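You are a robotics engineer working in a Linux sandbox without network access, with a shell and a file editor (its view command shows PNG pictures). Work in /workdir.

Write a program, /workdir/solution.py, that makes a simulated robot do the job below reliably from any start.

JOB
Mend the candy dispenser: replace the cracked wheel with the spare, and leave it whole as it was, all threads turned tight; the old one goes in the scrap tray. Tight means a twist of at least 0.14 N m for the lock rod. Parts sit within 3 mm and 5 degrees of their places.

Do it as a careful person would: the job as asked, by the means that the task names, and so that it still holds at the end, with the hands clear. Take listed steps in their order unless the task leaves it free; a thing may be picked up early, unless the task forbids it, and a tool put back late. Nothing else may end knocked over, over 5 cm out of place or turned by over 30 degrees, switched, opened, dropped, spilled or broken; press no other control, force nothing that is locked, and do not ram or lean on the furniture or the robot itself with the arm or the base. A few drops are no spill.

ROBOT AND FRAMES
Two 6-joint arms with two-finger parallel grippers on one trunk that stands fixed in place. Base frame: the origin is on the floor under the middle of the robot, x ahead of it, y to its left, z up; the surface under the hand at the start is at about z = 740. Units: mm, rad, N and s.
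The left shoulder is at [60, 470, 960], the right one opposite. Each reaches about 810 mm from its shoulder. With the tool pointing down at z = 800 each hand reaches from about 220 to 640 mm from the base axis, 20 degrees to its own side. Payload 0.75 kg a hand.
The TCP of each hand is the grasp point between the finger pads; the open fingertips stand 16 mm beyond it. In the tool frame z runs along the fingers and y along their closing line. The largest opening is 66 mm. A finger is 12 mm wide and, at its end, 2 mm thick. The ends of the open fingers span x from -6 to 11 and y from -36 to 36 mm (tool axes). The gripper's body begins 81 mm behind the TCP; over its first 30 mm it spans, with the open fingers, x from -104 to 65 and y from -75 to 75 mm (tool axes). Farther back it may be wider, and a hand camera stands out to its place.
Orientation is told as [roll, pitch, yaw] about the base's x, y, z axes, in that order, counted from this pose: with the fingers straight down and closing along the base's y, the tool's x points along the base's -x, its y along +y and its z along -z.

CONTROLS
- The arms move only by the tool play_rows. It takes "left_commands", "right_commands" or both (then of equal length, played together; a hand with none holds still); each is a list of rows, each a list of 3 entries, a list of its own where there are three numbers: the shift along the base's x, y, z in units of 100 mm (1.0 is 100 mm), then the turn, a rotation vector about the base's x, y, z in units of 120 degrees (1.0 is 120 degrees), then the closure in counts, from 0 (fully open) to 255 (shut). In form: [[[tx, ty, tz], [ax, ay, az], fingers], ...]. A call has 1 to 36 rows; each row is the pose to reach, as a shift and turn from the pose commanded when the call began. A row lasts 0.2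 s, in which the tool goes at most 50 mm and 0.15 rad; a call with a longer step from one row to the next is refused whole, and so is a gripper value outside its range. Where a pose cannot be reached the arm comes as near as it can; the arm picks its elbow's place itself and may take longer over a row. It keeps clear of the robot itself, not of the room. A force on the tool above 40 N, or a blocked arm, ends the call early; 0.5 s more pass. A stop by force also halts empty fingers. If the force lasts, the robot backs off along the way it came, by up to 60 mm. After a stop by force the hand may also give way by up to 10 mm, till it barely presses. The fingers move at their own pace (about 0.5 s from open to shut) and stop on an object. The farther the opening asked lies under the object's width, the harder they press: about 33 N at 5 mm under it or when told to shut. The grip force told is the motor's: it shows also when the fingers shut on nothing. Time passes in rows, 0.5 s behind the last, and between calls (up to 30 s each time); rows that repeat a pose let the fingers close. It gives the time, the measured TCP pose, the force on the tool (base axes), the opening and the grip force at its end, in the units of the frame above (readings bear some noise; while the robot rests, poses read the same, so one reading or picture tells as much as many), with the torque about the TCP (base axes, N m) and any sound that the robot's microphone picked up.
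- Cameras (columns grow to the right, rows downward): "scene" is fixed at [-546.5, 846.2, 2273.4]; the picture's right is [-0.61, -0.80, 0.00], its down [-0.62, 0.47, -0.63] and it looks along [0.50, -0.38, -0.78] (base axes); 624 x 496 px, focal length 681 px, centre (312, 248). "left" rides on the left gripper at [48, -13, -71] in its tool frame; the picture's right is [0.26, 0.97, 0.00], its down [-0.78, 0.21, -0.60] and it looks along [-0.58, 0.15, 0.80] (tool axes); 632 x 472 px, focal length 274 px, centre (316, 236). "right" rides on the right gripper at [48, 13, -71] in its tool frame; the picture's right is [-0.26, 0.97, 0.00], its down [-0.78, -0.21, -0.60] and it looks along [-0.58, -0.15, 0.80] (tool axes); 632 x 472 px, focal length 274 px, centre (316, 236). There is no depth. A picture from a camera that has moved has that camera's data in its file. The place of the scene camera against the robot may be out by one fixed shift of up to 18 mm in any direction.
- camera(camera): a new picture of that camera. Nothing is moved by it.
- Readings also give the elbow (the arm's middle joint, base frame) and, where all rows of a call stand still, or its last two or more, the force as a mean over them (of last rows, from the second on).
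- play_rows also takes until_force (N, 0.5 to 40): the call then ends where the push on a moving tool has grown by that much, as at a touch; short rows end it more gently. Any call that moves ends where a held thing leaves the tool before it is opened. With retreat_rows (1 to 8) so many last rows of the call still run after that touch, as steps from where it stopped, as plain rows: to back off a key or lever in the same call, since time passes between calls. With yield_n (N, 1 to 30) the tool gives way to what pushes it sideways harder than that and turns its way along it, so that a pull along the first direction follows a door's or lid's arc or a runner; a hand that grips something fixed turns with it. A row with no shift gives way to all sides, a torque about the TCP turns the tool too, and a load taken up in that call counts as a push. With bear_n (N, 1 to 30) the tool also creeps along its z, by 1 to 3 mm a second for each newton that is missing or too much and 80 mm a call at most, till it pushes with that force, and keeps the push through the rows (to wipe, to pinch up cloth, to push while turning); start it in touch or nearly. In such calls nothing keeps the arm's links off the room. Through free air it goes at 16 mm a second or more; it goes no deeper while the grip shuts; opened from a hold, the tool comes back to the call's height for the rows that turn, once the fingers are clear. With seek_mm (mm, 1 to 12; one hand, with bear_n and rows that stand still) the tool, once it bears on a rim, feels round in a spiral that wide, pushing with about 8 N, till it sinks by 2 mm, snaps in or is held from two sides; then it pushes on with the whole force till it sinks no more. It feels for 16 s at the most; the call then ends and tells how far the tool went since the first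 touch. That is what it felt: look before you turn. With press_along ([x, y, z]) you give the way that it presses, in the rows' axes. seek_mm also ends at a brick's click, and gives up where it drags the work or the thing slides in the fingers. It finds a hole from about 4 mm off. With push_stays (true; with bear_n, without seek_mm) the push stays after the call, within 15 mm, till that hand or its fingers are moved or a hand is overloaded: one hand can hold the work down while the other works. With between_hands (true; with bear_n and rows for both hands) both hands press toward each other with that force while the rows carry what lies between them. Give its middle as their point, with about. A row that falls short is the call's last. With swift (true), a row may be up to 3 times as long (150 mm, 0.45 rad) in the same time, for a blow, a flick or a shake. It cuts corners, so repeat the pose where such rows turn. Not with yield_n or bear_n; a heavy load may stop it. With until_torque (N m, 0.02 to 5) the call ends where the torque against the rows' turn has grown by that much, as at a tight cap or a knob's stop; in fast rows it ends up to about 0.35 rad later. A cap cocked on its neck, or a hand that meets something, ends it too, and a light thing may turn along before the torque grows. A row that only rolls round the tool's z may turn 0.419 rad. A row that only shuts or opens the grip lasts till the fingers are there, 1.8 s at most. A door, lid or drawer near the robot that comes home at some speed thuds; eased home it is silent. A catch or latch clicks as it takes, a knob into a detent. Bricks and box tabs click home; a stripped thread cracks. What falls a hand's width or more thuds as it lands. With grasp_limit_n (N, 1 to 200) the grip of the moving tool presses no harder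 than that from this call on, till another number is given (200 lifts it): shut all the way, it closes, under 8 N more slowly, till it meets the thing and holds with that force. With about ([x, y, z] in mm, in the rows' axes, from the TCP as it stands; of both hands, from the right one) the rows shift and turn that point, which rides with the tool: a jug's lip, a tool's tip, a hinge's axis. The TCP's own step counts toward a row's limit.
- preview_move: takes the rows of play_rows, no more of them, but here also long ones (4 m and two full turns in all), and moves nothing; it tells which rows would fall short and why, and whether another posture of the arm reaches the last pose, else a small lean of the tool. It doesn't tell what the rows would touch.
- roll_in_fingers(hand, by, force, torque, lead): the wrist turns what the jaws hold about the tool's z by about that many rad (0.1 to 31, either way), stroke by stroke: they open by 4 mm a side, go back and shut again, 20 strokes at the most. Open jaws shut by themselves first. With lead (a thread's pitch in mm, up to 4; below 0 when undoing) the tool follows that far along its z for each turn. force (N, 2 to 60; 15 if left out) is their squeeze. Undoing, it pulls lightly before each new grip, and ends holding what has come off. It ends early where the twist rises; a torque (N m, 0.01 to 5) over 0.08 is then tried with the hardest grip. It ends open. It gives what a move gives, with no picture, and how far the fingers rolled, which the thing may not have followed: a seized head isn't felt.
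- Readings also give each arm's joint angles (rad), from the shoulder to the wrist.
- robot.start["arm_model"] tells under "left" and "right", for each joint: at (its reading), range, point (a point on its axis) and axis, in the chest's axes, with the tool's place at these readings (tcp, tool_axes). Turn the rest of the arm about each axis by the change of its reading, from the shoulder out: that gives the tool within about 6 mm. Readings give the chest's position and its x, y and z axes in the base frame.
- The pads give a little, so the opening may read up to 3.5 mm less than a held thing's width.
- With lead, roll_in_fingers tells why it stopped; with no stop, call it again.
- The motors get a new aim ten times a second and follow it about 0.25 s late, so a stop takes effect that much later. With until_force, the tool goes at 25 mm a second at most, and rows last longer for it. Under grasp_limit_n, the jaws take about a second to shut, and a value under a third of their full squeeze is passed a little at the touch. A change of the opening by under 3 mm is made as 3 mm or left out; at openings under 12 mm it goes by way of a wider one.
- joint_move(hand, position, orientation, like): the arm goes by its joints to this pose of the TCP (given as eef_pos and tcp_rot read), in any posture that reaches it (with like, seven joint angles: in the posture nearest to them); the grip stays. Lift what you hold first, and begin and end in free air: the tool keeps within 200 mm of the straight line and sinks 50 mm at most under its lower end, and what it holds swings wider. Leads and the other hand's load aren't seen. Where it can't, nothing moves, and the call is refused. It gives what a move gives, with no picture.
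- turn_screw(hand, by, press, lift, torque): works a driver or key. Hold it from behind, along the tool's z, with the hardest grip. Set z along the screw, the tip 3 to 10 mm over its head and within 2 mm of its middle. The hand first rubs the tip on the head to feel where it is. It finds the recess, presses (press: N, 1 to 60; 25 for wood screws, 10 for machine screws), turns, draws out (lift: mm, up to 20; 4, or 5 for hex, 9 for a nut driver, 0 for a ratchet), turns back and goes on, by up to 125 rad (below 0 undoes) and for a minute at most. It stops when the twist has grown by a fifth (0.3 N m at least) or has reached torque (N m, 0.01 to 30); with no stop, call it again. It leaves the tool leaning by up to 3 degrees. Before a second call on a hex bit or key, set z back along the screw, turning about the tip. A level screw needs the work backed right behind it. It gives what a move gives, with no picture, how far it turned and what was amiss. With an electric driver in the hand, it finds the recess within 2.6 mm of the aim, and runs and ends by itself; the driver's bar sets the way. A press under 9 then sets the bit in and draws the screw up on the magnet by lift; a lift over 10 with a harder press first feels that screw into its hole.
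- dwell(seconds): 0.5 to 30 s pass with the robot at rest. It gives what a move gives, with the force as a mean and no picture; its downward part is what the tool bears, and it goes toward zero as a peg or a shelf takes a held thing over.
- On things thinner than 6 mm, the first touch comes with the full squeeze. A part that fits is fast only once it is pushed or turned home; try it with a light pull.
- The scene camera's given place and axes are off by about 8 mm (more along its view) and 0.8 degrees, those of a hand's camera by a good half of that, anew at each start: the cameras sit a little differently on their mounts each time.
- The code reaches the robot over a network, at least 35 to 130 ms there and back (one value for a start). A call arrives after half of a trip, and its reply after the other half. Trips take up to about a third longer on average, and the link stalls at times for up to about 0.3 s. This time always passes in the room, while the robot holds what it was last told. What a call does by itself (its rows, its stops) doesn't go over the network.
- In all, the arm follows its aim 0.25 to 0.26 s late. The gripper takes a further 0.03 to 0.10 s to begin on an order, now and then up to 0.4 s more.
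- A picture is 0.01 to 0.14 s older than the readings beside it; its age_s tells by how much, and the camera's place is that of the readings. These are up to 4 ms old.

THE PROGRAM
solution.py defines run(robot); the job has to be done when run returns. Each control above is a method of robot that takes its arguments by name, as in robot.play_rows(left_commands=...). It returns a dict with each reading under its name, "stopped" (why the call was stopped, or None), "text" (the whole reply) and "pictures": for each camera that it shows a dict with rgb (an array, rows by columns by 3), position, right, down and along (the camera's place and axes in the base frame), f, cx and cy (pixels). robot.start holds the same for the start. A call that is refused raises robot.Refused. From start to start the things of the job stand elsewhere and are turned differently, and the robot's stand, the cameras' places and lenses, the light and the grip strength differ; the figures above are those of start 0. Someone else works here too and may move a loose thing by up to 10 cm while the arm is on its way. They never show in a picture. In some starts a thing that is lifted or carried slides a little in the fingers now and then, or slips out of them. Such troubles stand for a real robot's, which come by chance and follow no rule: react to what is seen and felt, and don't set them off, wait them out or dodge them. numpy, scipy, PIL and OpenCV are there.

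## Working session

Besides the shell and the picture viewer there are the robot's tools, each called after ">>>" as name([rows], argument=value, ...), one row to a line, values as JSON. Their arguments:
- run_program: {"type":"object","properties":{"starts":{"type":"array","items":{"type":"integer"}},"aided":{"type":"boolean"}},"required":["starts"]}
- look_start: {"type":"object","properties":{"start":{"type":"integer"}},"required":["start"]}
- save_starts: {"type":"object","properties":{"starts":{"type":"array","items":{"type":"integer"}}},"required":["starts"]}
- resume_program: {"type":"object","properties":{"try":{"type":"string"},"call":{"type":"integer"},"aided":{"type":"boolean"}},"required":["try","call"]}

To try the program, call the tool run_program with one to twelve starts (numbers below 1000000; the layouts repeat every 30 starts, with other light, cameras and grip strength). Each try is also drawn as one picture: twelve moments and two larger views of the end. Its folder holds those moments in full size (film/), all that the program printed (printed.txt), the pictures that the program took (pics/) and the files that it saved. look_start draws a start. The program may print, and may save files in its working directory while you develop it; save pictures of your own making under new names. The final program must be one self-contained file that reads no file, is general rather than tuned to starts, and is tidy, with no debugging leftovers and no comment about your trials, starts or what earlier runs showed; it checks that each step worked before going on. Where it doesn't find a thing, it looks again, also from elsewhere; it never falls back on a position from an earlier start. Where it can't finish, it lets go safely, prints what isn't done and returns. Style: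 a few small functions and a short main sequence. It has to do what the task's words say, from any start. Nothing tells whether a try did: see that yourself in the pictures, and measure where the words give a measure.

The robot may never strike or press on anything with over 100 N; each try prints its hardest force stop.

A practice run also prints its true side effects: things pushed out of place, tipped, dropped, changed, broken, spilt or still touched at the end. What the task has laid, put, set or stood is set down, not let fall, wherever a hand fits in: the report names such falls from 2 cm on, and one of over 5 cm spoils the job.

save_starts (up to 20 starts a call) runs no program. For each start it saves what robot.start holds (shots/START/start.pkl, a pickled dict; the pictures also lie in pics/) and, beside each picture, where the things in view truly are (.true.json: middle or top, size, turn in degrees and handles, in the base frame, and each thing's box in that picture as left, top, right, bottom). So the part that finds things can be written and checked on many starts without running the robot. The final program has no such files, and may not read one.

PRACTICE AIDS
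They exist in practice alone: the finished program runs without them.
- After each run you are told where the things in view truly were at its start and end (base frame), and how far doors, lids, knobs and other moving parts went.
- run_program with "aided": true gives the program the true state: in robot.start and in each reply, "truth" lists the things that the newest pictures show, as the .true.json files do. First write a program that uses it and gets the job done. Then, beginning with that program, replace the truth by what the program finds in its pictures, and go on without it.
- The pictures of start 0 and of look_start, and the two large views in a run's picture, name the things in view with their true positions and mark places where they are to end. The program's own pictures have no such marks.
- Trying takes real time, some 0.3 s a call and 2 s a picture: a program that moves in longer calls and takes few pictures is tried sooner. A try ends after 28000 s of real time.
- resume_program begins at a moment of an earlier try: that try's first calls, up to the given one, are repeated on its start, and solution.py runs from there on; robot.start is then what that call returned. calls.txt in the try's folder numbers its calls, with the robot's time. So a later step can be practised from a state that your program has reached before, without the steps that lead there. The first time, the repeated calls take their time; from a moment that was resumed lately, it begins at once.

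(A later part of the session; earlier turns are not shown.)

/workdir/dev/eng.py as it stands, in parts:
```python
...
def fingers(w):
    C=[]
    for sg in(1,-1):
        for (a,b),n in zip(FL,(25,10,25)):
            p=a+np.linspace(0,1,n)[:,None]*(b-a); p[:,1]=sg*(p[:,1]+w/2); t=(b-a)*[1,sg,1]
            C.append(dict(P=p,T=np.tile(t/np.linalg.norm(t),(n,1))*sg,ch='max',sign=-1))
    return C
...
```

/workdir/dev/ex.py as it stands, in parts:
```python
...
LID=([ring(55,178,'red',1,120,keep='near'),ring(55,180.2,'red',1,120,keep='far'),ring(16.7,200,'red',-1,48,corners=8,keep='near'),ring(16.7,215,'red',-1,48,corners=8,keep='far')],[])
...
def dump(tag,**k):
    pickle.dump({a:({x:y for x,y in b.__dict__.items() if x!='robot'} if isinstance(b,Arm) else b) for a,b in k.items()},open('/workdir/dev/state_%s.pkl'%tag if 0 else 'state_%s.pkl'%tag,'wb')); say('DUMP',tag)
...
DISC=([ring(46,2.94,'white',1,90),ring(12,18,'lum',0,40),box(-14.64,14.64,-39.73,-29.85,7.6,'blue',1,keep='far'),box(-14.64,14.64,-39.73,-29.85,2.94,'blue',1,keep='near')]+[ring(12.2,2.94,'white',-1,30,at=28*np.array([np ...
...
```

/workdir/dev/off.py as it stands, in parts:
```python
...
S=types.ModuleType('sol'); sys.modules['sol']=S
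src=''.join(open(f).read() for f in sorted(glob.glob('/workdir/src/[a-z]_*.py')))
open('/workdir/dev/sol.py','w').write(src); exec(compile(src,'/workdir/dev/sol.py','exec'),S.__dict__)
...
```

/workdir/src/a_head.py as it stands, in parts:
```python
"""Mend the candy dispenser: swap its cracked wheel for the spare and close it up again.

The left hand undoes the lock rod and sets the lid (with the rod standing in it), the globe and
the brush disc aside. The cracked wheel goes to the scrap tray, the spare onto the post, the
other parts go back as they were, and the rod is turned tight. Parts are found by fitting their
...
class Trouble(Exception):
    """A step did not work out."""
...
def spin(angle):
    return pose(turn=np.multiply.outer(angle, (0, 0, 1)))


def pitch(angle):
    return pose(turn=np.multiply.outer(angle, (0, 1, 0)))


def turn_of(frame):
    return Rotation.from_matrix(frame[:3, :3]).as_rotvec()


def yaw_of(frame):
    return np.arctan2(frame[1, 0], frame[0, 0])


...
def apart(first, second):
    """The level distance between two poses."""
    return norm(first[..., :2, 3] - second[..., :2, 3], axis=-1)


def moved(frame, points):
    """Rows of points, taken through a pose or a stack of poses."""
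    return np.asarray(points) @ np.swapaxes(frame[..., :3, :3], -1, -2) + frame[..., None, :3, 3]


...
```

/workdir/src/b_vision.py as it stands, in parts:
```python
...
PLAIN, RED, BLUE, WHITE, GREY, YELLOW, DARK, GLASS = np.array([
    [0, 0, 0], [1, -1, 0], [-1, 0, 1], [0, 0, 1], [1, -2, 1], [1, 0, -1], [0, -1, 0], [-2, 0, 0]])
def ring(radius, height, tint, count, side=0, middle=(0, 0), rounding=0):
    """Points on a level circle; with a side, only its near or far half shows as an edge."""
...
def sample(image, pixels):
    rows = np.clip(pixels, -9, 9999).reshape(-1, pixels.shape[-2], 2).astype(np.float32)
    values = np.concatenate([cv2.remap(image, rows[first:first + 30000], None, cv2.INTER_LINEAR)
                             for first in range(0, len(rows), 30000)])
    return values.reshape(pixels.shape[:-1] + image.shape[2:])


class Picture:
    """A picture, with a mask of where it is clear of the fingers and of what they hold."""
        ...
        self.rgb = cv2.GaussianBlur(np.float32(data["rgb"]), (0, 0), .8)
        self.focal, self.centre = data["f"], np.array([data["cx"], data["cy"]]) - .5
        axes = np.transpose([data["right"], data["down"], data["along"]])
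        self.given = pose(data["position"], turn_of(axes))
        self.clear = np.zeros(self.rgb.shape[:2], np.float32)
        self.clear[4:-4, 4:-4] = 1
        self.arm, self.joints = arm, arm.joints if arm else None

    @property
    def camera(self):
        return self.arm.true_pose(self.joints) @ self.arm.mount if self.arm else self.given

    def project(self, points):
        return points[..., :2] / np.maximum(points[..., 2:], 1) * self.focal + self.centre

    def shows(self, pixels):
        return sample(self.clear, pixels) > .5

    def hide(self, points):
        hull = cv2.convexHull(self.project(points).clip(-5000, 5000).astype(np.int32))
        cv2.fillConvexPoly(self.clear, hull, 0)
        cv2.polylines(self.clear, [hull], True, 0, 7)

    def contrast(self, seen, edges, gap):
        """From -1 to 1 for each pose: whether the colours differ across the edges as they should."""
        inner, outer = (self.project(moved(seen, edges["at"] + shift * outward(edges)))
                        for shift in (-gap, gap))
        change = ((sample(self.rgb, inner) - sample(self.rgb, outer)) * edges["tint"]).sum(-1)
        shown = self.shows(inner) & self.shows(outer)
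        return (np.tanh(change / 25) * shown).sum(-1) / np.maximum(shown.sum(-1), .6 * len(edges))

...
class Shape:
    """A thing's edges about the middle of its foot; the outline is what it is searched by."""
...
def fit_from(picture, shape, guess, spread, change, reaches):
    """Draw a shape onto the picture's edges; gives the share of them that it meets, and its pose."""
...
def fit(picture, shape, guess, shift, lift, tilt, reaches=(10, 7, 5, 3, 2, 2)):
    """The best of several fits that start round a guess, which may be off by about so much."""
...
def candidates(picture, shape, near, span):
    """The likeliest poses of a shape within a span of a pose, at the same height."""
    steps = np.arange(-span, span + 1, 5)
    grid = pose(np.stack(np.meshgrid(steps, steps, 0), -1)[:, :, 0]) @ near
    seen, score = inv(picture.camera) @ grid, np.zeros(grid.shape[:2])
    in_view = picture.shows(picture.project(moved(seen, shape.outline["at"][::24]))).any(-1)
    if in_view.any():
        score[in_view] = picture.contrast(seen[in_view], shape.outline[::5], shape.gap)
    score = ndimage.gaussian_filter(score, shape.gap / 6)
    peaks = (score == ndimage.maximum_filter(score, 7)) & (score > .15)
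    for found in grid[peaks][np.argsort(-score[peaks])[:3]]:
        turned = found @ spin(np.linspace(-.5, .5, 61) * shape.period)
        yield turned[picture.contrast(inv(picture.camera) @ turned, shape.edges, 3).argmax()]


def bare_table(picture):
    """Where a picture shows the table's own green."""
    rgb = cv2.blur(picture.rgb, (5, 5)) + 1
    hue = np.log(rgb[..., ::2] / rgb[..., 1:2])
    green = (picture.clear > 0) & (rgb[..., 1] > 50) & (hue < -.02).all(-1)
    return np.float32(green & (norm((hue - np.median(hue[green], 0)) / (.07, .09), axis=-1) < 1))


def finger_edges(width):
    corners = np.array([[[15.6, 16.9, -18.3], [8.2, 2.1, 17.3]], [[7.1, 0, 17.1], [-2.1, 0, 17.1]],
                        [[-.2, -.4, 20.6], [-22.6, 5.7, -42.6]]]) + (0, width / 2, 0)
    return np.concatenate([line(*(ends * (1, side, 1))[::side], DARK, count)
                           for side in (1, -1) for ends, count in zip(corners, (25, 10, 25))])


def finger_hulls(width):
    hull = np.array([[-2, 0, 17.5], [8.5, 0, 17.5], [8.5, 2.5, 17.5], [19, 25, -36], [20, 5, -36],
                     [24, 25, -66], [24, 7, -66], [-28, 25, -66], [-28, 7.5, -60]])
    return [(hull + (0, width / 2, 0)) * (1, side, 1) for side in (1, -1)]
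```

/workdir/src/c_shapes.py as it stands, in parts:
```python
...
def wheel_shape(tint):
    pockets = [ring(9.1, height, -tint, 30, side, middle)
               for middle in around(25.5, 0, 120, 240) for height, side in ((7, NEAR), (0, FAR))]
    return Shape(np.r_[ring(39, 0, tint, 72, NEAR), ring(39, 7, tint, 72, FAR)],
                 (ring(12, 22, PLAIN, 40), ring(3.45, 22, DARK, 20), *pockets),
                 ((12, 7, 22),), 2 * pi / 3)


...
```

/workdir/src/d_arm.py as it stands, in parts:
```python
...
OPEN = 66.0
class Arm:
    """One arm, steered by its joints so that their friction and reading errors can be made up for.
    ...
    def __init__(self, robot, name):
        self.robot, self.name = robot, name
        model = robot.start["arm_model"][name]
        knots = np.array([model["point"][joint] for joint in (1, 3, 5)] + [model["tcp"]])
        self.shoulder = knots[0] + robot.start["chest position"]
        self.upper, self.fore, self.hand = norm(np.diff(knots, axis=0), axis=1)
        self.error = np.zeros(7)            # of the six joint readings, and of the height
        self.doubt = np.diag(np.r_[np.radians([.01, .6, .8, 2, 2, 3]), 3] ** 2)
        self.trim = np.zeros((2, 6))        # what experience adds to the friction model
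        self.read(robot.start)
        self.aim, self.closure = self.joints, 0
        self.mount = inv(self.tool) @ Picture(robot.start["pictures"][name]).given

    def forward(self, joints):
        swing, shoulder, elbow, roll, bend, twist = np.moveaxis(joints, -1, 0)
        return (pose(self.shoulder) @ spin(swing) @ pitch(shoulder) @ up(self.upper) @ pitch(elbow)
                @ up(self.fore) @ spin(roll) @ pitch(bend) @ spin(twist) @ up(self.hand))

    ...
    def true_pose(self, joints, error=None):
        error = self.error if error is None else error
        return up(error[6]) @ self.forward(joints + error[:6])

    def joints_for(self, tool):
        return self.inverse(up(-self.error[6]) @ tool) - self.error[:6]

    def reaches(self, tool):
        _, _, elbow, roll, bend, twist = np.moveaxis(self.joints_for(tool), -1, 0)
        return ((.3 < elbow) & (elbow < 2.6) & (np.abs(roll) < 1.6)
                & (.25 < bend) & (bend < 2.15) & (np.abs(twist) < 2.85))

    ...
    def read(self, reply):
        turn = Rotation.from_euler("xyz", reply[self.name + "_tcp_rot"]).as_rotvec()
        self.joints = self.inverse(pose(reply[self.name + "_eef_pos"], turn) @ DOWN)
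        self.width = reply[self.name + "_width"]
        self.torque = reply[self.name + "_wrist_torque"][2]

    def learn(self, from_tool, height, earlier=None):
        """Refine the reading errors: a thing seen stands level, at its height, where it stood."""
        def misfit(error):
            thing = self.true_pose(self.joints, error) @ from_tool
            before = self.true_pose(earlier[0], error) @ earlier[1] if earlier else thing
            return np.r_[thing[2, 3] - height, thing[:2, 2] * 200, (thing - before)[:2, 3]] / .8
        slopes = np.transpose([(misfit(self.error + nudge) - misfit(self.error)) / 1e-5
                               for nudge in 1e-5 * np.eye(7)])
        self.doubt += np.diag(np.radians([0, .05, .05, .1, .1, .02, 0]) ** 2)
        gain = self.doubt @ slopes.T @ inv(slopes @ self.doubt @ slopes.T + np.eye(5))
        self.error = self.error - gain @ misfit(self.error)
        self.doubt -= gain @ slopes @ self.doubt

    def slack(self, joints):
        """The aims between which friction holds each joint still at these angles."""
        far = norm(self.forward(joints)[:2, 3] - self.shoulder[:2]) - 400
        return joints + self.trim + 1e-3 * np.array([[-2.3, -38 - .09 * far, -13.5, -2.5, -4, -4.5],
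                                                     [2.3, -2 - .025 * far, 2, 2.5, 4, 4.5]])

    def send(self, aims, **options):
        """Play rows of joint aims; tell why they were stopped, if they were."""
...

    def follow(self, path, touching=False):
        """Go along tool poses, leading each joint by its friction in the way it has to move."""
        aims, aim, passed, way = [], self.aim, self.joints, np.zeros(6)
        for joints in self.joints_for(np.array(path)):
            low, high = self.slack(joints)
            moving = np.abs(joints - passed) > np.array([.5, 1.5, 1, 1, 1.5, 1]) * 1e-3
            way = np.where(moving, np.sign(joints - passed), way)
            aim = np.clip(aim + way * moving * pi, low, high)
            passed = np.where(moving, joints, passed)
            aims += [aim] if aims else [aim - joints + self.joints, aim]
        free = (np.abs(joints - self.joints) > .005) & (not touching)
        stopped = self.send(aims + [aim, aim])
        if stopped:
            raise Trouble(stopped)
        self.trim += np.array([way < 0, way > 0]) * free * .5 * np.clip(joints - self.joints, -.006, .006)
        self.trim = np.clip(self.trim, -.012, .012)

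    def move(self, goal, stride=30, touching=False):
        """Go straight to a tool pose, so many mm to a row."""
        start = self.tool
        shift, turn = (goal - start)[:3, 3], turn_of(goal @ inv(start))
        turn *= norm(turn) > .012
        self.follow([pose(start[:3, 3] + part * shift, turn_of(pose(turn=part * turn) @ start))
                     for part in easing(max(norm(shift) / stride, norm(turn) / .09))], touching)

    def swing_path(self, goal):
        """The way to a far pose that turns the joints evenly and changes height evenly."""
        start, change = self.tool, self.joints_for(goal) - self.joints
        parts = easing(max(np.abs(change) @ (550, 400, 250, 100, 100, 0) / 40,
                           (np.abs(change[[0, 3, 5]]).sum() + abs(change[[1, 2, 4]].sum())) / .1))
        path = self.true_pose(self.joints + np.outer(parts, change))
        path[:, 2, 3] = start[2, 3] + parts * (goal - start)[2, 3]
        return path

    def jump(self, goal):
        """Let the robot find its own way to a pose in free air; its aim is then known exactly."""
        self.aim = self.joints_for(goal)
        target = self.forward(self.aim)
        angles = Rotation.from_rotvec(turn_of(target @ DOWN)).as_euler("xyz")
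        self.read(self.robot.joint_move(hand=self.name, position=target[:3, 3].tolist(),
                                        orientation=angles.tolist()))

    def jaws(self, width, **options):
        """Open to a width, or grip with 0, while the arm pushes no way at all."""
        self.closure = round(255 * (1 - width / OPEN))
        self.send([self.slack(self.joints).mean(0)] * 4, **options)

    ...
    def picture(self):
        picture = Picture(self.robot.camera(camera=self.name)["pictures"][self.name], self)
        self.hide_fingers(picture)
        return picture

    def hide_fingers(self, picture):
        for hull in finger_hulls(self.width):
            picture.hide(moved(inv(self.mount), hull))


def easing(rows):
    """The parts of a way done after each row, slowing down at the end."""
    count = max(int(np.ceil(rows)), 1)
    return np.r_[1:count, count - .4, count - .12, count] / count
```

View /workdir/dev/m.png

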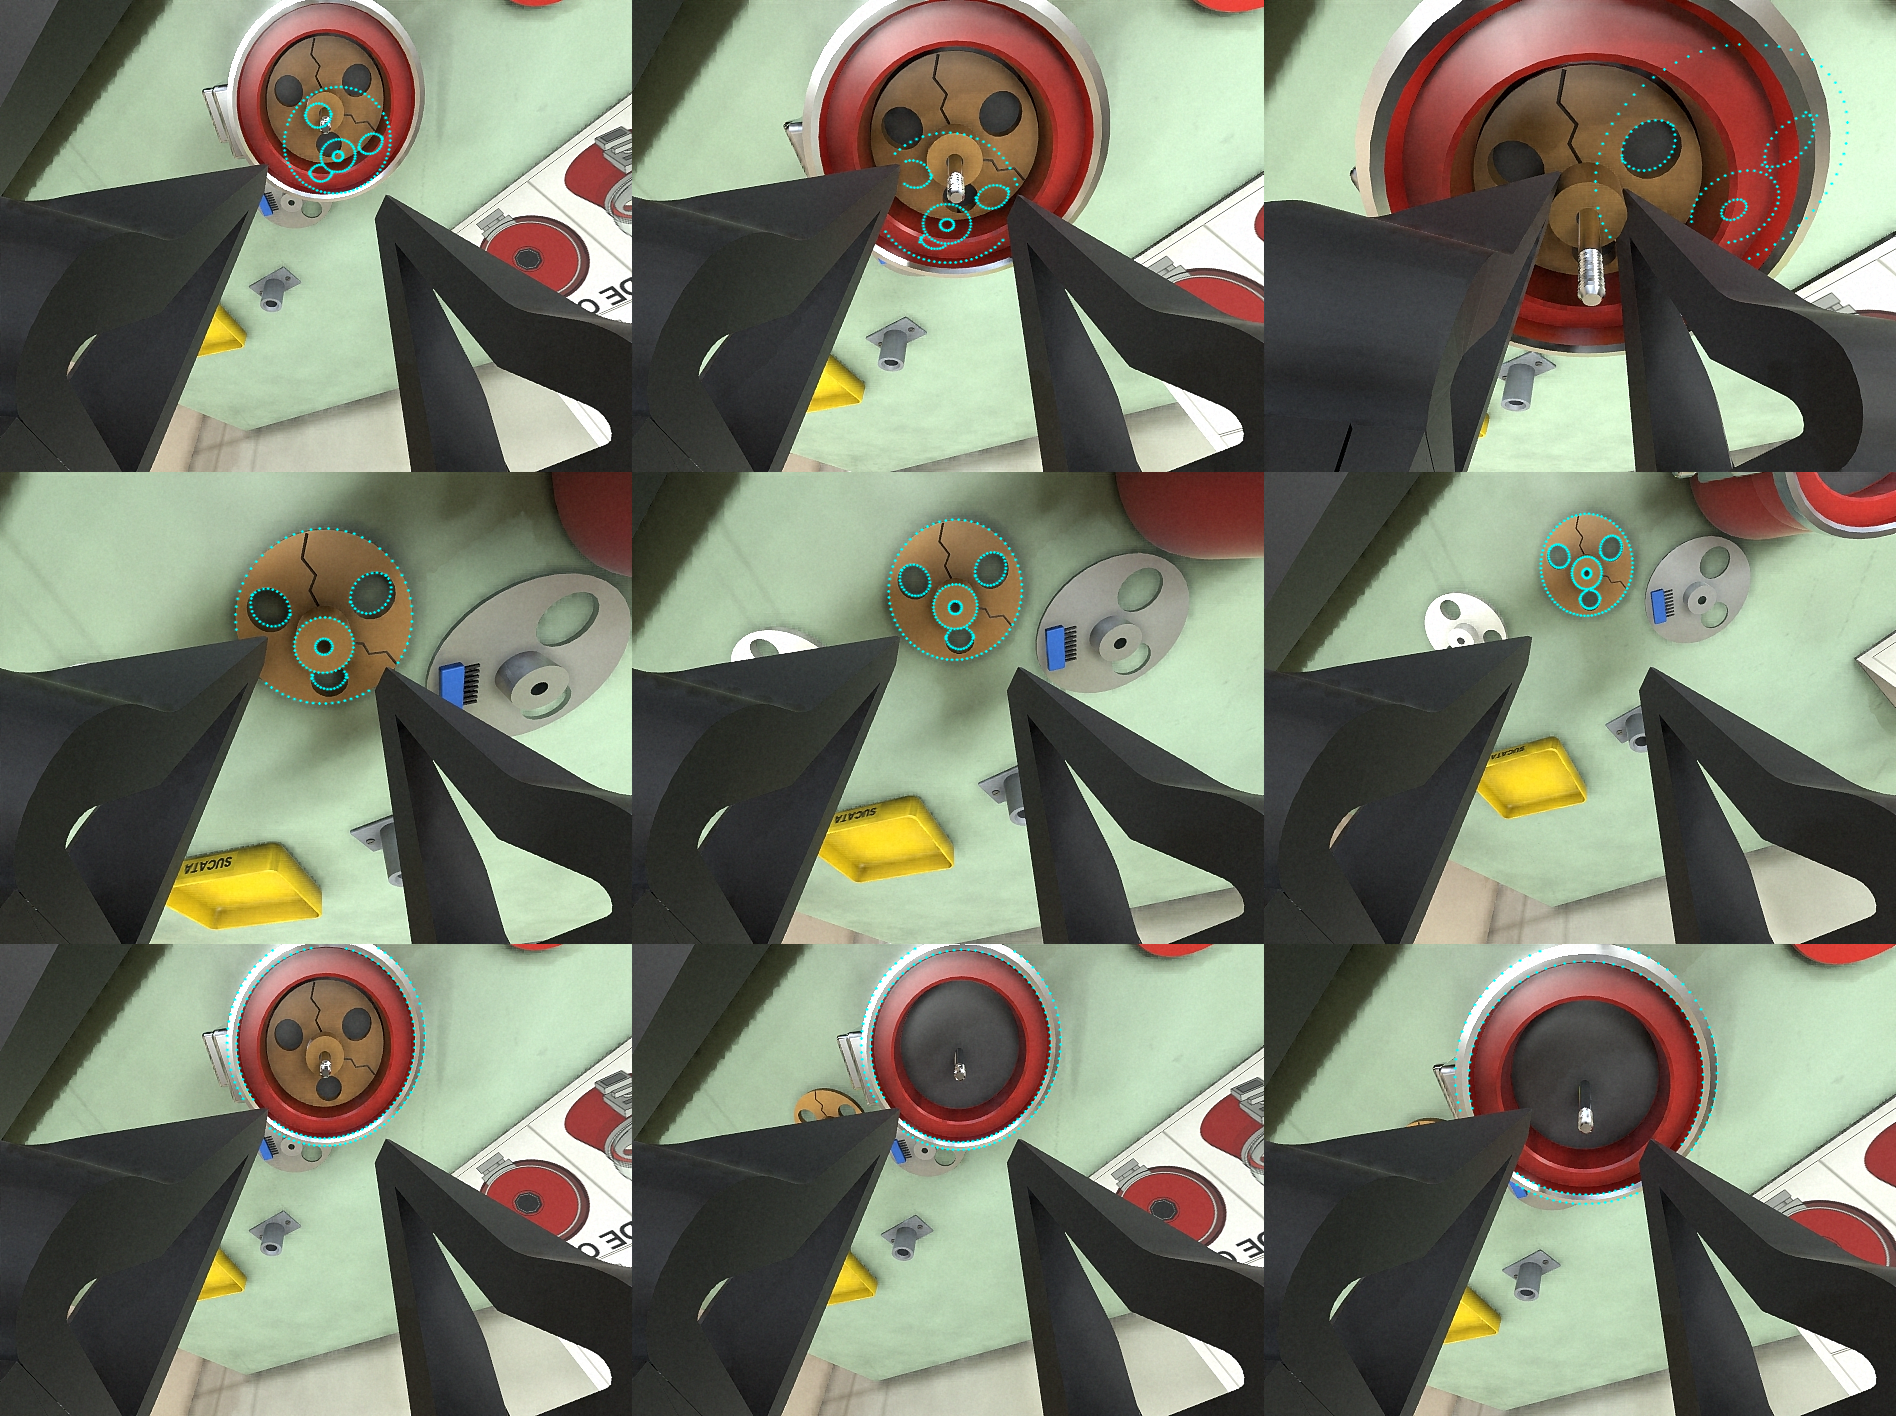

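```bash
cd /workdir && cat > dev/ed.py <<'E'
def sub(f,a,b):
    f='/workdir/src/'+f if '/' not in f else f
    s=open(f).read(); assert s.count(a)==1,(f,a,s.count(a)); open(f,'w').write(s.replace(a,b))
def between(f,a,b,new):
    f='/workdir/src/'+f if '/' not in f else f
    s=open(f).read(); assert s.count(a)==1,(f,a,s.count(a)); i=s.index(a); j=s.index(b,i+1) if b else len(s); open(f,'w').write(s[:i]+new+s[j:])
E
cd dev && python3 - <<'E'
from ed import *
between('b_vision.py','''    for found in grid[peaks]''','def bare_table','''    return grid[peaks][np.argsort(-score[peaks])[:3]]


def best_turn(picture, shape, guess):
    turned = guess @ spin(np.linspace(-.5, .5, 61) * shape.period)
    return turned[picture.contrast(inv(picture.camera) @ turned, shape.edges, shape.gap / 2).argmax()]


''')
f='d_arm.py'
sub(f,'''        self.aim, self.closure = self.joints, 0
        self.mount = inv(self.tool) @ Picture(robot.start["pictures"][name]).given
''','''        self.aim, self.closure, self.held = self.joints, 0, None
        self.mount = self.camera_mount(Picture(robot.start["pictures"][name]))

    def camera_mount(self, picture):
        """Where the camera really sits on the hand, from how it shows the fingers."""
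        _, tool = fit_from(picture, Shape(finger_edges(self.width)), self.tool,
                           np.repeat([4, .005], 3), np.zeros(6), (35, 25, 16, 10, 6, 3, 2, 2))
        return inv(tool) @ picture.camera
''')
between(f,'    def learn(','    def slack(','''    def learn(self, misfit):
        """Refine the reading errors by a misfit that should be zero, if they can account for it."""
        slopes = np.transpose([(misfit(self.error + nudge) - misfit(self.error)) / 1e-5
                               for nudge in 1e-5 * np.eye(7)])
        off, weight = misfit(self.error), inv(slopes @ self.doubt @ slopes.T + np.eye(len(slopes)))
        if off @ weight @ off < 20:
            gain = self.doubt @ slopes.T @ weight
            self.error = self.error - gain @ off
            self.doubt += np.diag(np.radians([0, .04, .04, .08, .08, .02, 0]) ** 2) - gain @ slopes @ self.doubt

''')
between(f,'    def follow(','    def jump(','''    def follow(self, path, touching=False):
        """Go along tool poses, leading each joint by its friction in the way it has to move."""
        aims, passed, way = [self.aim], self.joints, np.zeros(6)
        for joints in self.joints_for(self.drawn_in(np.array(path))):
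            moving = np.abs(joints - passed) > np.array([.5, 1.5, 1, 1, 1.5, 1]) * 1e-3
            way = np.where(moving, np.sign(joints - passed), way)
            aim = np.clip(aims[-1] + way * moving * pi, *self.slack(joints))
            if np.abs(aim - aims[-1] - joints + passed).max() > .012:
                aims += self.rows_between(aims[-1], aim - joints + passed)
            aims += self.rows_between(aims[-1], aim)
            passed = np.where(moving, joints, passed)
        free = (np.abs(joints - self.joints) > .005) & (not touching)
        stopped = self.send(aims[1:] + [aim, aim])
        if stopped:
            raise Trouble(stopped)
        self.trim += np.array([way < 0, way > 0]) * free * .5 * np.clip(joints - self.joints, -.006, .006)
        self.trim = np.clip(self.trim, -.012, .012)

    def rows_between(self, first, last):
        start, end = self.forward(first), self.forward(last)
        count = int(max(norm((end - start)[:3, 3]) / 46, norm(turn_of(end @ inv(start))) / .14)) + 1
        return list(np.linspace(first, last, count + 1)[1:])

    def move(self, goal, stride=15, touching=False):
        self.follow(straight(self.tool, goal, stride), touching)

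    def swing(self, start, goal):
        """The way to a far pose that turns the joints evenly and changes height evenly."""
        first, last = self.joints_for(self.drawn_in(np.array([start, goal])))
        change = np.abs(last - first)
        parts = easing(max(np.hypot(change[0] * 500, change[2] * 220) / 35, change[5] / .13))
        path = self.true_pose(first + np.outer(parts, last - first))
        path[:, 2, 3] = start[2, 3] + parts * (goal - start)[2, 3]
        return path

''')
sub(f,'''    @property
    def tool(self):''','''    def drawn_in(self, tool):
        """A pose, shifted level toward the shoulder as far as the arm falls short of it."""
        wrist = tool[..., :3, 3] - self.hand * tool[..., :3, 2] - self.shoulder - (0, 0, self.error[6])
        reach = np.sqrt((self.upper + self.fore - 6) ** 2 - wrist[..., 2:] ** 2)
        return pose(wrist * (1, 1, 0) * np.minimum(reach / norm(wrist[..., :2], axis=-1)[..., None] - 1, 0)) @ tool

    def facing(self, position):
        """A level pose at a position, with its x away from the shoulder."""
        x, y, _ = position - self.shoulder
        return pose(position) @ spin(np.arctan2(y, x))

    @property
    def tool(self):''')
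sub(f,'''        self.hide_fingers(picture)
        return picture

    def hide_fingers(self, picture):
        for hull in finger_hulls(self.width):
            picture.hide(moved(inv(self.mount), hull))
''','''        for hull in finger_hulls(self.width):
            picture.hide(moved(inv(self.mount), hull))
        return picture
''')
open('/workdir/src/'+f,'a').write('''

def straight(start, goal, stride):
    """The straight way between two poses, so many mm to a row."""
    shift, turn = (goal - start)[:3, 3], turn_of(goal @ inv(start))
    turn *= norm(turn) > .012
    return [pose(start[:3, 3] + part * shift, turn_of(pose(turn=part * turn) @ start))
            for part in easing(max(norm(shift) / stride, norm(turn) / .09))]


''')
E
cd .. && cat > src/e_parts.py <<'E'
# ---------------------------------------------------------------- the things on the table

PADS = pose((3, 0, 11))         # the middle of the fingertips' pads in the tool frame
WELL_SEEN = .68                 # the share of its edges that a thing has to show


@dataclass(eq=False)
class Part:
    name: str
    shape: Shape
    radius: float
    top: float                  # its height when it stands on the table
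    seat: float = 0             # the height of its foot in the dispenser
    entry: float = 0            # how far above its seat it first meets the dispenser
    hold: tuple = (0, 0, 0)     # where the pads take it
    width: float = 0            # the opening that the fingers read there
    hang: float = 0             # how far the rod hangs under it when it is lifted
    floor: float = 0            # how high its foot stands now
    sighting: tuple = None      # the arm that saw it last, its joints, and the pose from its tool
    first_seen: tuple = None    # the same from before it was taken out

    @property
    def pose(self):
        return pose_of(self.sighting)

    @property
    def upright(self):
        """Its pose if it stands level at the height where it belongs."""
        x, y, _ = moved(self.pose, self.shape.outline["at"]).mean(0)
        return pose((x, y, TABLE + self.floor)) @ spin(yaw_of(self.pose))

    @property
    def seated(self):
        return self.floor == self.seat > 0

    @property
    def hover(self):
        """From its grip, back to where the fingers are clear above it."""
        return up(self.hold[2] - self.top - 25)

    def grips(self, leans):
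        turns = spin(np.radians(np.arange(0, 360, 15)))[:, None]
        return (turns @ pose(self.hold) @ pitch(-np.array(leans)) @ DOWN @ inv(PADS)).reshape(-1, 4, 4)

    def note(self, arm, where):
        self.sighting = arm, arm.joints, inv(arm.tool) @ where


def pose_of(sighting, error=None):
    arm, joints, from_tool = sighting
    return arm.true_pose(joints, error) @ from_tool


def look_for(picture, part, near, span):
    """Search a picture for a thing that stands level; each find also teaches the arm its errors."""
    share, found = max((fit(picture, part.shape, best_turn(picture, part.shape, guess), part.shape.gap, 4, .03)
                        for guess in candidates(picture, part.shape, near, span)),
                       key=itemgetter(0), default=(0, None))
    if share < WELL_SEEN:
        return False
    arm, earlier = picture.arm, part.sighting
    part.note(arm, found)
    middle = part.shape.outline["at"].mean(0)
    noise = .5 + (norm(moved(inv(picture.camera) @ found, middle)) / 250) ** 2
    arm.learn(lambda error: (pose_of(part.sighting, error)[2, [0, 1, 3]] * (180, 180, 1)
                             - (0, 0, TABLE + part.floor)) / noise)
    if earlier and earlier[0] is arm:
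        arm.learn(lambda error: moved(pose_of(part.sighting, error) - pose_of(earlier, error), middle)[0, :2] / 3)
    return True


def look_at_held(arm):
    """Measure how a part sits in the fingers; gives the picture with that part masked."""
    picture, part = arm.picture(), arm.held
    if part:
        expected = arm.tool @ part.sighting[2]
        share, found = fit(picture, part.shape, expected, 3, 3, .05)
        part.note(arm, found if share > .6 else expected)
        if part.shape is not GLOBE:
            picture.hide(moved(inv(picture.camera) @ part.pose, part.shape.outline["at"]))
    return picture


E
cat > src/f_bench.py <<'E'
# ---------------------------------------------------------------- the bench

CELL, HIGH = 10, 1070
CELLS = np.stack(np.meshgrid(np.arange(0, 900, CELL), np.arange(-900, 900, CELL), TABLE,
                             indexing="ij"), -1)[:, :, 0]
LOOKOUTS = [(250, 560), (430, 480), (430, 200), (250, 150), (250, 560)]
UNDERSIDE = np.array([(x, y, -81) for x in (-104, -50, 10, 65) for y in (-75, -25, 25, 75)]
                     + [(x, y, z) for x, z in ((65, -56), (85, -76), (3, 17)) for y in (-30, 0, 30)])


class Bench:
    """The two arms, the things between them and the room that these leave."""

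    def __init__(self, robot):
        self.arms = [Arm(robot, "left"), Arm(robot, "right")]
        self.lid = Part("lid", LID, 55, 100, 172, 6, (0, 0, 23), 36.7, hang=54, floor=172)
        self.globe = Part("globe", GLOBE, 63, 84, 94, 10, (0, 50.3, 78.5), 3.2, floor=94)
        self.disc = Part("brush disc", DISC, 46, 18, 94, 30, (0, 0, 11), 21.3, floor=94)
        self.cracked = Part("cracked wheel", wheel_shape(RED), 39, 22, 70, 54, (0, 0, 15), 21.3, floor=70)
        self.spare = Part("spare wheel", wheel_shape(WHITE), 39, 22, 70, 54, (0, 0, 15), 21.3)
        self.base = Part("dispenser", BASE, 75, 124)
        self.tray = Part("scrap tray", TRAY, 90, 26)
        self.parts = [self.lid, self.globe, self.disc, self.cracked, self.spare, self.base, self.tray]
        self.others = np.zeros(CELLS.shape[:2])     # how high other things may stand on each cell
        self.busy = None                            # the arm that is away from its rest
        for arm in self.arms:
            arm.jump(self.lookouts(arm)[0])

    def lookouts(self, arm):
        return [pose((x, y * np.sign(arm.shoulder[1]), HIGH)) @ DOWN for x, y in LOOKOUTS]

    def nearest_arm(self, where):
        return min(self.arms, key=lambda arm: norm(where[:3, 3] - arm.shoulder))

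    def standing(self):
        """Each thing that is known to stand somewhere, with each cell's distance from its side."""
        for part in self.parts:
            where = self.base if part.seated else part
            if where.sighting and all(part is not arm.held for arm in self.arms):
                yield part, norm((CELLS - where.pose[:3, 3])[..., :2], axis=-1) - part.radius

    def survey(self, sought):
        """Look the table over from above: find things, and map what stands in the way."""
        pictures, found = [], set()
        for arm in self.arms[::-1]:
            for lookout in self.lookouts(arm)[1:]:
                self.travel(arm, lookout)
                pictures.append(look_at_held(arm))
                found |= {part for part in sought
                          if self.look(pictures[-1], part, pose((*lookout[:2, 3], TABLE + part.floor)), 400)}
        self.others = np.full(CELLS.shape[:2], 275.0)
        for picture in pictures:
            table = bare_table(picture)
            for height in range(0, 275, 25):
                seen = sample(table, picture.project(moved(inv(picture.camera) @ up(height), CELLS)))
                self.others[(seen > .5) & (self.others > height)] = height
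        self.others = ndimage.median_filter(self.others, 3)
        for _, distance in self.standing():
            self.others[distance < 25] = 0
        self.others[CELLS[..., 0] < 160] = 100      # the robot's own plate
        return found

    def heights(self, without=None):
        heights = self.others
        for part, distance in self.standing():
            if part is not without:
                top = part.floor + part.top - part.hang * part.seated
                heights = np.maximum(heights, top * (distance < 0))
        return heights

    def overlap(self, tools, points, without=None):
        """How deep, in all, points that ride on the tool dip into what stands on the table."""
        heights, at = ndimage.maximum_filter(self.heights(without), 3), moved(tools, points)
        cells = np.clip(np.rint((at - CELLS[0, 0])[..., :2] / CELL), 0, np.subtract(heights.shape, 1)).astype(int)
        top = heights[cells[..., 0], cells[..., 1]]
        return (np.clip(TABLE + top + 12 - at[..., 2], 0, 30) * (top > 0)).sum(-1)

    def effort(self, arm, tools, part):
        """How awkward it is for an arm to hold a part at each of these tool poses."""
        effort, within = np.full(tools.shape[:-2], np.inf), arm.reaches(tools)
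        _, _, elbow, roll, _, twist = arm.joints_for(tools[within]).T
        effort[within] = (twist ** 2 + 4 * roll ** 2 + 10 * np.maximum(.6 - elbow, 0)
                          + 20 * (1 + tools[within][:, 2, 2]) + self.overlap(tools[within], UNDERSIDE, part) / 5)
        return effort

    def travel(self, arm, goal):
        """Take a hand to a pose in free air: up, across as low as is safe, and down."""
        if self.busy not in (None, arm):
            self.travel(self.busy, self.lookouts(self.busy)[0])
        self.busy, start, points, part = arm, arm.tool, UNDERSIDE, arm.held
        if norm((goal - start)[:3] * (100, 100, 100, 1)) < 8:
            return
        if part:
            below = np.r_[ring(part.radius, 0, PLAIN, 12)["at"], [(0, 0, -part.hang)]]
            points = np.r_[points, moved(part.sighting[2], below)]
        for height in np.r_[max(start[2, 3], goal[2, 3]):HIGH:10, HIGH]:
            first, last = (up(height - end[2, 3]) @ end for end in (start, goal))
            across = arm.swing(first, last)
            if not self.overlap(across, points).any():
                break
        arm.follow(straight(start, first, 20) * bool(height > start[2, 3] + 1) + list(across)
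                   + straight(last, goal, 20) * bool(height > goal[2, 3] + 1))

    def look(self, picture, part, near=None, span=130):
        """Find a thing in a picture; a part in the dispenser is sought where that stands."""
        if part.seated and part is not self.lid:
            if not self.look(picture, self.base, None if near is None else near @ up(-part.seat), span):
                return False
            guess = self.base.upright @ up(part.seat)
            if part.sighting:
                guess = guess @ spin(yaw_of(inv(guess) @ part.pose))
            share, found = fit(picture, part.shape, best_turn(picture, part.shape, guess), 1, 1, .01, (5, 3, 2, 2))
            part.note(picture.arm, found)
            return share > .5
        if not look_for(picture, part, part.upright if near is None else near, span):
            return False
        if part.seated:
            self.base.note(picture.arm, part.upright @ up(-part.seat))
        return True

    def locate(self, arm, part):
        """Bring the camera over a thing and find it, if need be by looking everywhere."""
        for _ in range(3):
            x, y, _ = (self.base if part.seated else part).pose[:3, 3]
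            over = arm.facing((x, y, TABLE + min(part.floor + part.top / 2 + 120, 290)))
            aside = 0
            if arm.held:
                aside = np.copysign(2.5 * arm.held.radius + 40, (inv(over) @ arm.tool)[1, 3])
            self.travel(arm, over @ pose((-25, aside, 100 * (part is self.base))) @ DOWN)
            if not arm.held and arm.closure:
                arm.jaws(OPEN)
            if self.look(look_at_held(arm), part):
                if apart(part.pose, over) < 30:
                    return
            elif not self.survey([part]):
                break
        raise Trouble(f"the {part.name} is not to be seen")

    def free_spots(self, part):
        """Places on the table with room for a part, and how cramped each one is."""
        room = ndimage.distance_transform_edt(self.heights(part) == 0)[::2, ::2] * CELL - part.radius
        return CELLS[::2, ::2][room > 20], np.maximum(70 - room[room > 20], 0) / 10


E
cat > src/g_steps.py <<'E'
# ---------------------------------------------------------------- handling the parts

LEANS = (0, .3, .6)


def plan(bench, arm, part, places, costs=0):
    """The grip and the place that take an arm least effort, or None if it reaches none."""
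    upright = part.seated or places[0, 2, 3] > TABLE + 20
    grips = part.grips(LEANS[:1] if upright else LEANS)
    taking = bench.effort(arm, part.pose @ grips, part)
    handy = np.argsort(taking)[:24]
    total = bench.effort(arm, places[:, None] @ grips[handy], part) + taking[handy] + np.c_[costs]
    place, grip = np.unravel_index(total.argmin(), total.shape)
    return (grips[handy[grip]], places[place]) if np.isfinite(total.min()) else None


def table_places(bench, arm, part, handover):
    """Where an arm may set a part down: handy for the other arm, or else out of its way."""
    other, = set(bench.arms) - {arm}
    spots, costs = bench.free_spots(part)
    costs += norm((spots - part.pose[:3, 3])[:, :2], axis=1) / 100
    if handover:
        shared = norm((spots[:, None] - [arm.shoulder, other.shoulder])[..., :2], axis=2).max(1) < 720
        spots, costs = spots[shared], costs[shared]
        costs += bench.effort(other, pose(spots)[:, None] @ part.grips(LEANS), part).min(1)
    else:
        costs += np.maximum(800 - norm((spots - other.shoulder)[:, :2], axis=1), 0) / 20
    if not len(spots):
        raise Trouble(f"there is no room for the {part.name}")
    best = np.argsort(costs)[:150]
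    turns = spin(yaw_of(part.pose) + np.radians(np.arange(-120, 121, 30)))
    return (pose(spots[best])[:, None] @ turns).reshape(-1, 4, 4), np.repeat(costs[best], len(turns))


def pick(bench, arm, part, grip):
    """Grip a part after a last close look, and lift it a little."""
    bench.travel(arm, part.pose @ grip @ part.hover)
    before = part.pose
    if not bench.look(arm.picture(), part, span=20) or apart(part.pose, before) > 15:
        raise Trouble(f"the {part.name} is no longer where it was")
    if part.seated and not part.first_seen:
        part.first_seen = part.sighting
    arm.jaws(part.width + 20)
    descend(arm, part.pose @ grip, 1.5)
    where = part.pose
    arm.jaws(0)
    if abs(arm.width - part.width) > 2.5:
        release(arm, part)
        raise Trouble(f"the fingers missed the {part.name}")
    part.note(arm, where)
    start = arm.tool
    arm.held = part
    arm.move(up(15) @ start, stride=8, touching=True)
    if (arm.tool - start)[2, 3] < 8:
        arm.move(start, touching=True)
        release(arm, part)
        raise Trouble(f"the {part.name} does not come away")
    part.floor = 0


def descend(arm, goal, within):
    """Come down to a pose, anew from a little above while the soft joints miss it."""
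    if (arm.tool - goal)[2, 3] > 50:
        arm.move(goal @ up(-35), stride=20)
    for _ in range(5):
        arm.move(goal, stride=8)
        if apart(arm.tool, goal) < within:
            return
        arm.move(goal @ up(-15))
    arm.move(goal, stride=8)


def lower(arm, goal, beyond=2):
    """Take the hand straight down; tells whether nothing stopped it on the way."""
    arm.move(up(-beyond) @ goal, stride=6, touching=True)
    return (arm.tool - goal)[2, 3] < 2.5


def release(arm, part):
    part.note(arm, arm.tool @ part.sighting[2] if arm.held else part.pose)
    arm.held = None
    arm.jaws(part.width + 20)
    arm.move(arm.tool @ part.hover)


def set_down(bench, arm, place):
    part = arm.held
    bench.travel(arm, up(30) @ place @ inv(part.sighting[2]))
    look_at_held(arm)
    lower(arm, place @ inv(part.sighting[2]))
    part.floor = round(place[2, 3] - TABLE)
    release(arm, part)


def set_aside(bench, part, arm=None, handover=False):
    arm = arm or bench.nearest_arm(bench.base.pose)
    bench.locate(arm, part)
    way = plan(bench, arm, part, *table_places(bench, arm, part, handover))
    if not way:
        raise Trouble(f"the {part.name} is out of reach")
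    pick(bench, arm, part, way[0])
    set_down(bench, arm, way[1])


def fetch(bench, arm, part, places):
    """Take up a part so that it can go to one of some places; the other arm passes it if need be."""
    if not plan(bench, arm, part, places):
        other, = set(bench.arms) - {arm}
        set_aside(bench, part, other, handover=True)
    bench.locate(arm, part)
    way = plan(bench, arm, part, places)
    if not way:
        raise Trouble(f"the {part.name} is out of reach")
    pick(bench, arm, part, way[0])
    return way[1]


def scrap(bench, part):
    arm = bench.nearest_arm(bench.tray.pose)
    if part.seated and arm is not bench.nearest_arm(bench.base.pose):
        set_aside(bench, part, handover=True)
    place = fetch(bench, arm, part, bench.tray.upright @ up(4) @ spin(np.radians(np.arange(0, 360, 15))))
    bench.locate(arm, bench.tray)
    set_down(bench, arm, pose(bench.tray.upright[:3, 3]) @ up(4) @ spin(yaw_of(place)))


def seat_of(bench, part):
    first_seen = part.first_seen or bench.cracked.first_seen
    return pose(bench.base.upright[:3, 3]) @ up(part.seat) @ spin(yaw_of(pose_of(first_seen)))


def put_back(bench, part):
    arm = bench.nearest_arm(bench.base.pose)
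    turns = spin(np.arange(0, 6.2, part.shape.period or 2 * pi))
    turn = spin(yaw_of(inv(seat_of(bench, part)) @ fetch(bench, arm, part, seat_of(bench, part) @ turns)))
    bench.locate(arm, bench.base)
    bench.travel(arm, up(part.entry + 18) @ seat_of(bench, part) @ turn @ inv(part.sighting[2]))
    for _ in range(5):
        picture = look_at_held(arm)
        share, found = fit(picture, BASE, bench.base.upright, 3, 1.5, .005)
        if share > WELL_SEEN:
            bench.base.note(arm, found)
        goal = seat_of(bench, part) @ turn @ inv(part.sighting[2])
        descend(arm, up(part.entry + 3) @ goal, .7)
        if lower(arm, up(max(part.entry - 7, 0)) @ goal) and lower(arm, goal):
            break
        arm.move(up(part.entry + 18) @ goal)
    else:
        raise Trouble(f"the {part.name} does not go in")
    part.floor = part.seat
    release(arm, part)
    bench.locate(arm, part)


# ---------------------------------------------------------------- the lock rod

STROKE = 1.5 * pi


def reach_for_knob(bench, arm):
    """Set the open fingers round the knob; tells how far it stands above the lid."""
    bench.locate(arm, bench.lid)
    bench.travel(arm, arm.facing(bench.lid.upright[:3, 3]) @ up(85) @ DOWN)
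    picture = arm.picture()
    bench.look(picture, bench.lid, span=20)
    top = bench.lid.pose @ up(28)
    share, knob = max((fit(picture, KNOB, top @ up(rise), .3, 2, .005) for rise in (0, 3, 6)), key=itemgetter(0))
    if share < WELL_SEEN:
        raise Trouble("the knob is not to be seen")
    flats = (yaw_of(knob) - yaw_of(arm.tool)) % (pi / 4) - pi / 8
    grip = pose(knob[:3, 3]) @ up(19) @ spin(yaw_of(arm.tool) + pi + flats) @ DOWN
    arm.jaws(48)
    descend(arm, grip, 1)
    return (knob - top)[2, 3]


def stroke(arm, angle, **options):
    """Wind the wrist back by whole flats, grip the knob, turn it and let go."""
    arm.twist(round((-angle / 2 - arm.joints[5]) / (pi / 4)) * pi / 4)
    arm.jaws(0)
    if angle > 0:
        arm.move(up(-1.5) @ arm.tool, touching=True)
    stopped = arm.twist(angle, **options)
    arm.jaws(48)
    return stopped


def undo_rod(bench):
    arm = bench.nearest_arm(bench.base.pose)
    for _ in range(4):
        rise = reach_for_knob(bench, arm)
        for _ in range(int(np.clip((5.5 - rise) / .75 + 1, 1, 4))):
            stroke(arm, -STROKE)
        arm.move(up(35) @ arm.tool)
        if rise > 5:
            return
    raise Trouble("the lock rod does not come free")


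def tighten_rod(bench):
    arm = bench.nearest_arm(bench.base.pose)
    for _ in range(5):
        rise = reach_for_knob(bench, arm)
        if rise < 1.3:
            break
        for _ in range(int(min((rise - .5) / .75, 4))):
            stroke(arm, STROKE)
        arm.move(up(35) @ arm.tool)
    for _ in range(3):
        if stroke(arm, STROKE, stride=.06, until_torque=.2):
            break
    arm.move(up(35) @ arm.tool)


def run(robot):
    bench = Bench(robot)
    bench.survey([bench.lid, bench.spare, bench.tray])
    undo_rod(bench)
    for part in bench.lid, bench.globe, bench.disc:
        set_aside(bench, part)
    scrap(bench, bench.cracked)
    for part in bench.spare, bench.disc, bench.globe, bench.lid:
        put_back(bench, part)
    tighten_rod(bench)
    bench.travel(bench.busy, bench.lookouts(bench.busy)[0])
E
cat > dev/wrap.py <<'E'


# ==== DEBUG WRAPPER (development only) ====
import pickle as _pk, time as _tm, traceback as _tb, functools as _ft, sys as _sys
np.set_printoptions(precision=1, suppress=True, linewidth=200)
_S = dict(n=0, clock=0, depth=0, pic=-1, truth={}, quiet=0)
_L = open('log.txt', 'w')
def _say(*a): print(f"{_S['n']:3d} {_S['clock']:6.1f}", ' ' * _S['depth'], *a, file=_L, flush=True)
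def _f(W): return f'{W[:3,3]}{np.degrees(W[:2,2])}y{np.degrees(yaw_of(W if W[2,2]>0 else W@DOWN)):.1f}'
def _r(x):
    if isinstance(x, np.ndarray): return _f(x) if x.shape == (4, 4) else f'<{len(x)}>' if x.size > 8 else str(x)
    if isinstance(x, (tuple, list, set)): return '(' + ' '.join(_r(v) for v in x) + ')' if len(x) < 5 else f'<{len(x)}>'
    if isinstance(x, float): return f'{x:.2f}'
    if isinstance(x, Shape): return next((k for k, v in globals().items() if v is x), 'WHEEL')
    if isinstance(x, (Bench, Picture)): return ''
    return getattr(x, 'name', getattr(x, '__name__', str(x)))
class _Robot:
    def __init__(s, r): s.r = r; s.start = r.start; s.Refused = r.Refused
    def __getattr__(s, k):
        if k.startswith('__'): raise AttributeError(k)
        def call(**kw):
            rep = getattr(s.r, k)(**kw); _S['n'] += 1; _S['clock'] = rep.get('clock', _S['clock'])
            if rep.get('stopped'): _say('STOPPED', rep['stopped'])
            for key in rep:
                if 'sound' in key or 'hear' in key: _say('SOUND', rep[key])
            for t in rep.get('truth', []) or []:
                if 'centre' in t:
                    v = np.r_[t['centre'], t['yaw'], t['tilt']]; o = _S['truth'].get(t['name'])
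                    if o is None or np.abs(o - v).max() > .5: _say('TRUE', t['name'], v)
                    _S['truth'][t['name']] = v
            return rep
        return call
def _trace(owner, name, after=None, head=True):
    g = globals() if owner is None else None
    fn = g.get(name) if g else getattr(owner, name, None)
    if fn is None: return
    @_ft.wraps(fn)
    def w(*a, **k):
        if head: _say(name, *[_r(x) for x in a], k or ''); _S['depth'] += 1
        try: out = fn(*a, **k)
        except Trouble as e:
            if not hasattr(e, 'said'): e.said = 1; _say('TROUBLE', e)
            raise
        finally: _S['depth'] -= head
        if after: after(out, *a, **k)
        elif out is not None: _say(name, '->', _r(out))
        return out
    if g: g[name] = w
    else: setattr(owner, name, w)
def _pic(p, arm):
    _S['pic'] += 1; p.n = _S['pic']
    cv2.imwrite(f'p{p.n:03d}.png', p.raw[..., ::-1])
    _pk.dump(dict(camera=p.camera, tool=arm.tool, mount=arm.mount, width=arm.width, f=p.focal, c=p.centre, arm=arm.name, joints=arm.joints, error=arm.error, truth=dict(_S['truth'])), open(f'p{p.n:03d}.pk', 'wb'))
    _say(f'PIC {p.n}', arm.name, _f(arm.tool), 'err', np.degrees(arm.error[1:6]), f'{arm.error[6]:.1f}')
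def _fit(out, p, sh, g, *a, **k):
    _pk.dump((getattr(p, 'n', -1), _r(sh), inv(p.camera) @ g, inv(p.camera) @ out[1], out[0], a), open('fits.pk', 'ab'))
    if out[0] > .45 or _sys._getframe(2).f_code.co_name != '<genexpr>': _say(' fit', _r(sh), _r(out), 'd', (out[1] - g)[:3, 3])
_trace(Picture, '__init__', lambda o, p, d, *a: setattr(p, 'raw', d['rgb']), False)
_trace(Arm, 'picture', _pic, False)
_trace(None, 'fit', _fit, False)
_trace(Arm, 'follow', lambda o, a, path, touching=False: _say('go', len(path), _f(a.tool), 'miss', (a.tool - path[-1])[:3, 3]), False)
_trace(Arm, 'jaws', lambda o, a, w, **k: _say('jaws', w, a.width, _f(a.tool)), False)
_trace(Arm, 'twist', lambda o, a, ang, *b, **k: _say(f'twist {ang:.2f} at {a.joints[5]:.3f} mz {a.torque} w {a.width}', _f(a.tool)), False)
for _n in 'survey locate'.split(): _trace(Bench, _n)
for _n in 'plan pick set_down set_aside fetch scrap put_back reach_for_knob undo_rod tighten_rod recover insert snug turn_over stand_up'.split(): _trace(None, _n)
_run = run
def run(robot):
    t = _tm.process_time()
    try: _run(_Robot(robot))
    except Exception: _say(_tb.format_exc()); print(_tb.format_exc()[-600:])
    _say('END cpu', _tm.process_time() - t)
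E
cat > dev/mk.sh <<'E'
#!/bin/bash
cd /workdir; cat src/[a-z]_*.py > solution.py; [ "$1" = final ] || cat dev/wrap.py >> solution.py; python3 -m py_compile solution.py && wc -l solution.py
E
chmod +x dev/mk.sh; dev/mk.sh
```

```text
1027 solution.py
```

>>> run_program(starts=[4], aided=true)

```text
start 4: the program ran to its end; ended at 188 s after 84 calls; force stops 0; side effects: none; picture: runs/025_start4/film.png
truly, at the start (base frame, mm): candy dispenser base middle [348.0, 181.0, 802.0], turned -70.0 degrees; spare middle [279.0, 16.0, 751.0], turned -80.0 degrees; brush disc middle [358.0, 185.0, 843.0], turned -70.0 degrees; candy dispenser globe middle [358.0, 185.0, 876.0], turned -70.0 degrees; candy dispenser lid middle [358.0, 185.0, 926.0], turned -70.0 degrees; lock rod middle [358.0, 185.0, 908.0], turned -70.0 degrees; cracked wheel middle [358.0, 185.0, 821.0], turned -70.0 degrees; scrap tray top [481.0, -207.0, 744.0], turned -64.0 degrees; scrap tray middle [481.0, -207.0, 753.0], turned -64.0 degrees
truly, at the end (base frame, mm): candy dispenser base middle [347.0, 177.0, 802.0], turned -66.0 degrees; spare middle [279.0, 16.0, 751.0], turned -80.0 degrees; brush disc middle [356.0, 182.0, 843.0], turned -66.0 degrees; candy dispenser globe middle [357.0, 182.0, 876.0], turned -66.0 degrees; candy dispenser lid middle [356.0, 182.0, 926.0], turned -65.0 degrees; lock rod middle [357.0, 181.0, 913.0], turned 14.0 degrees; cracked wheel middle [356.0, 182.0, 821.0], turned -66.0 degrees; scrap tray top [481.0, -207.0, 744.0], turned -64.0 degrees; leaflet middle [719.0, 236.0, 873.0], turned -100.0 degrees
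 in run
    try: _run(_Robot(robot))
         ~~~~^^^^^^^^^^^^^^^
  File "solution.py", line 951, in run
    set_aside(bench, part)
    ~~~~~~~~~^^^^^^^^^^^^^
  File "solution.py", line 996, in w
    try: out = fn(*a, **k)
               ~~^^^^^^^^^
  File "solution.py", line 832, in set_aside
    pick(bench, arm, part, way[0])
    ~~~~^^^^^^^^^^^^^^^^^^^^^^^^^^
  File "solution.py", line 996, in w
    try: out = fn(*a, **k)
               ~~^^^^^^^^^
  File "solution.py", line 788, in pick
    raise Trouble(f"the {part.name} does not come away")
<run_path>.Trouble: the lid does not come away
```

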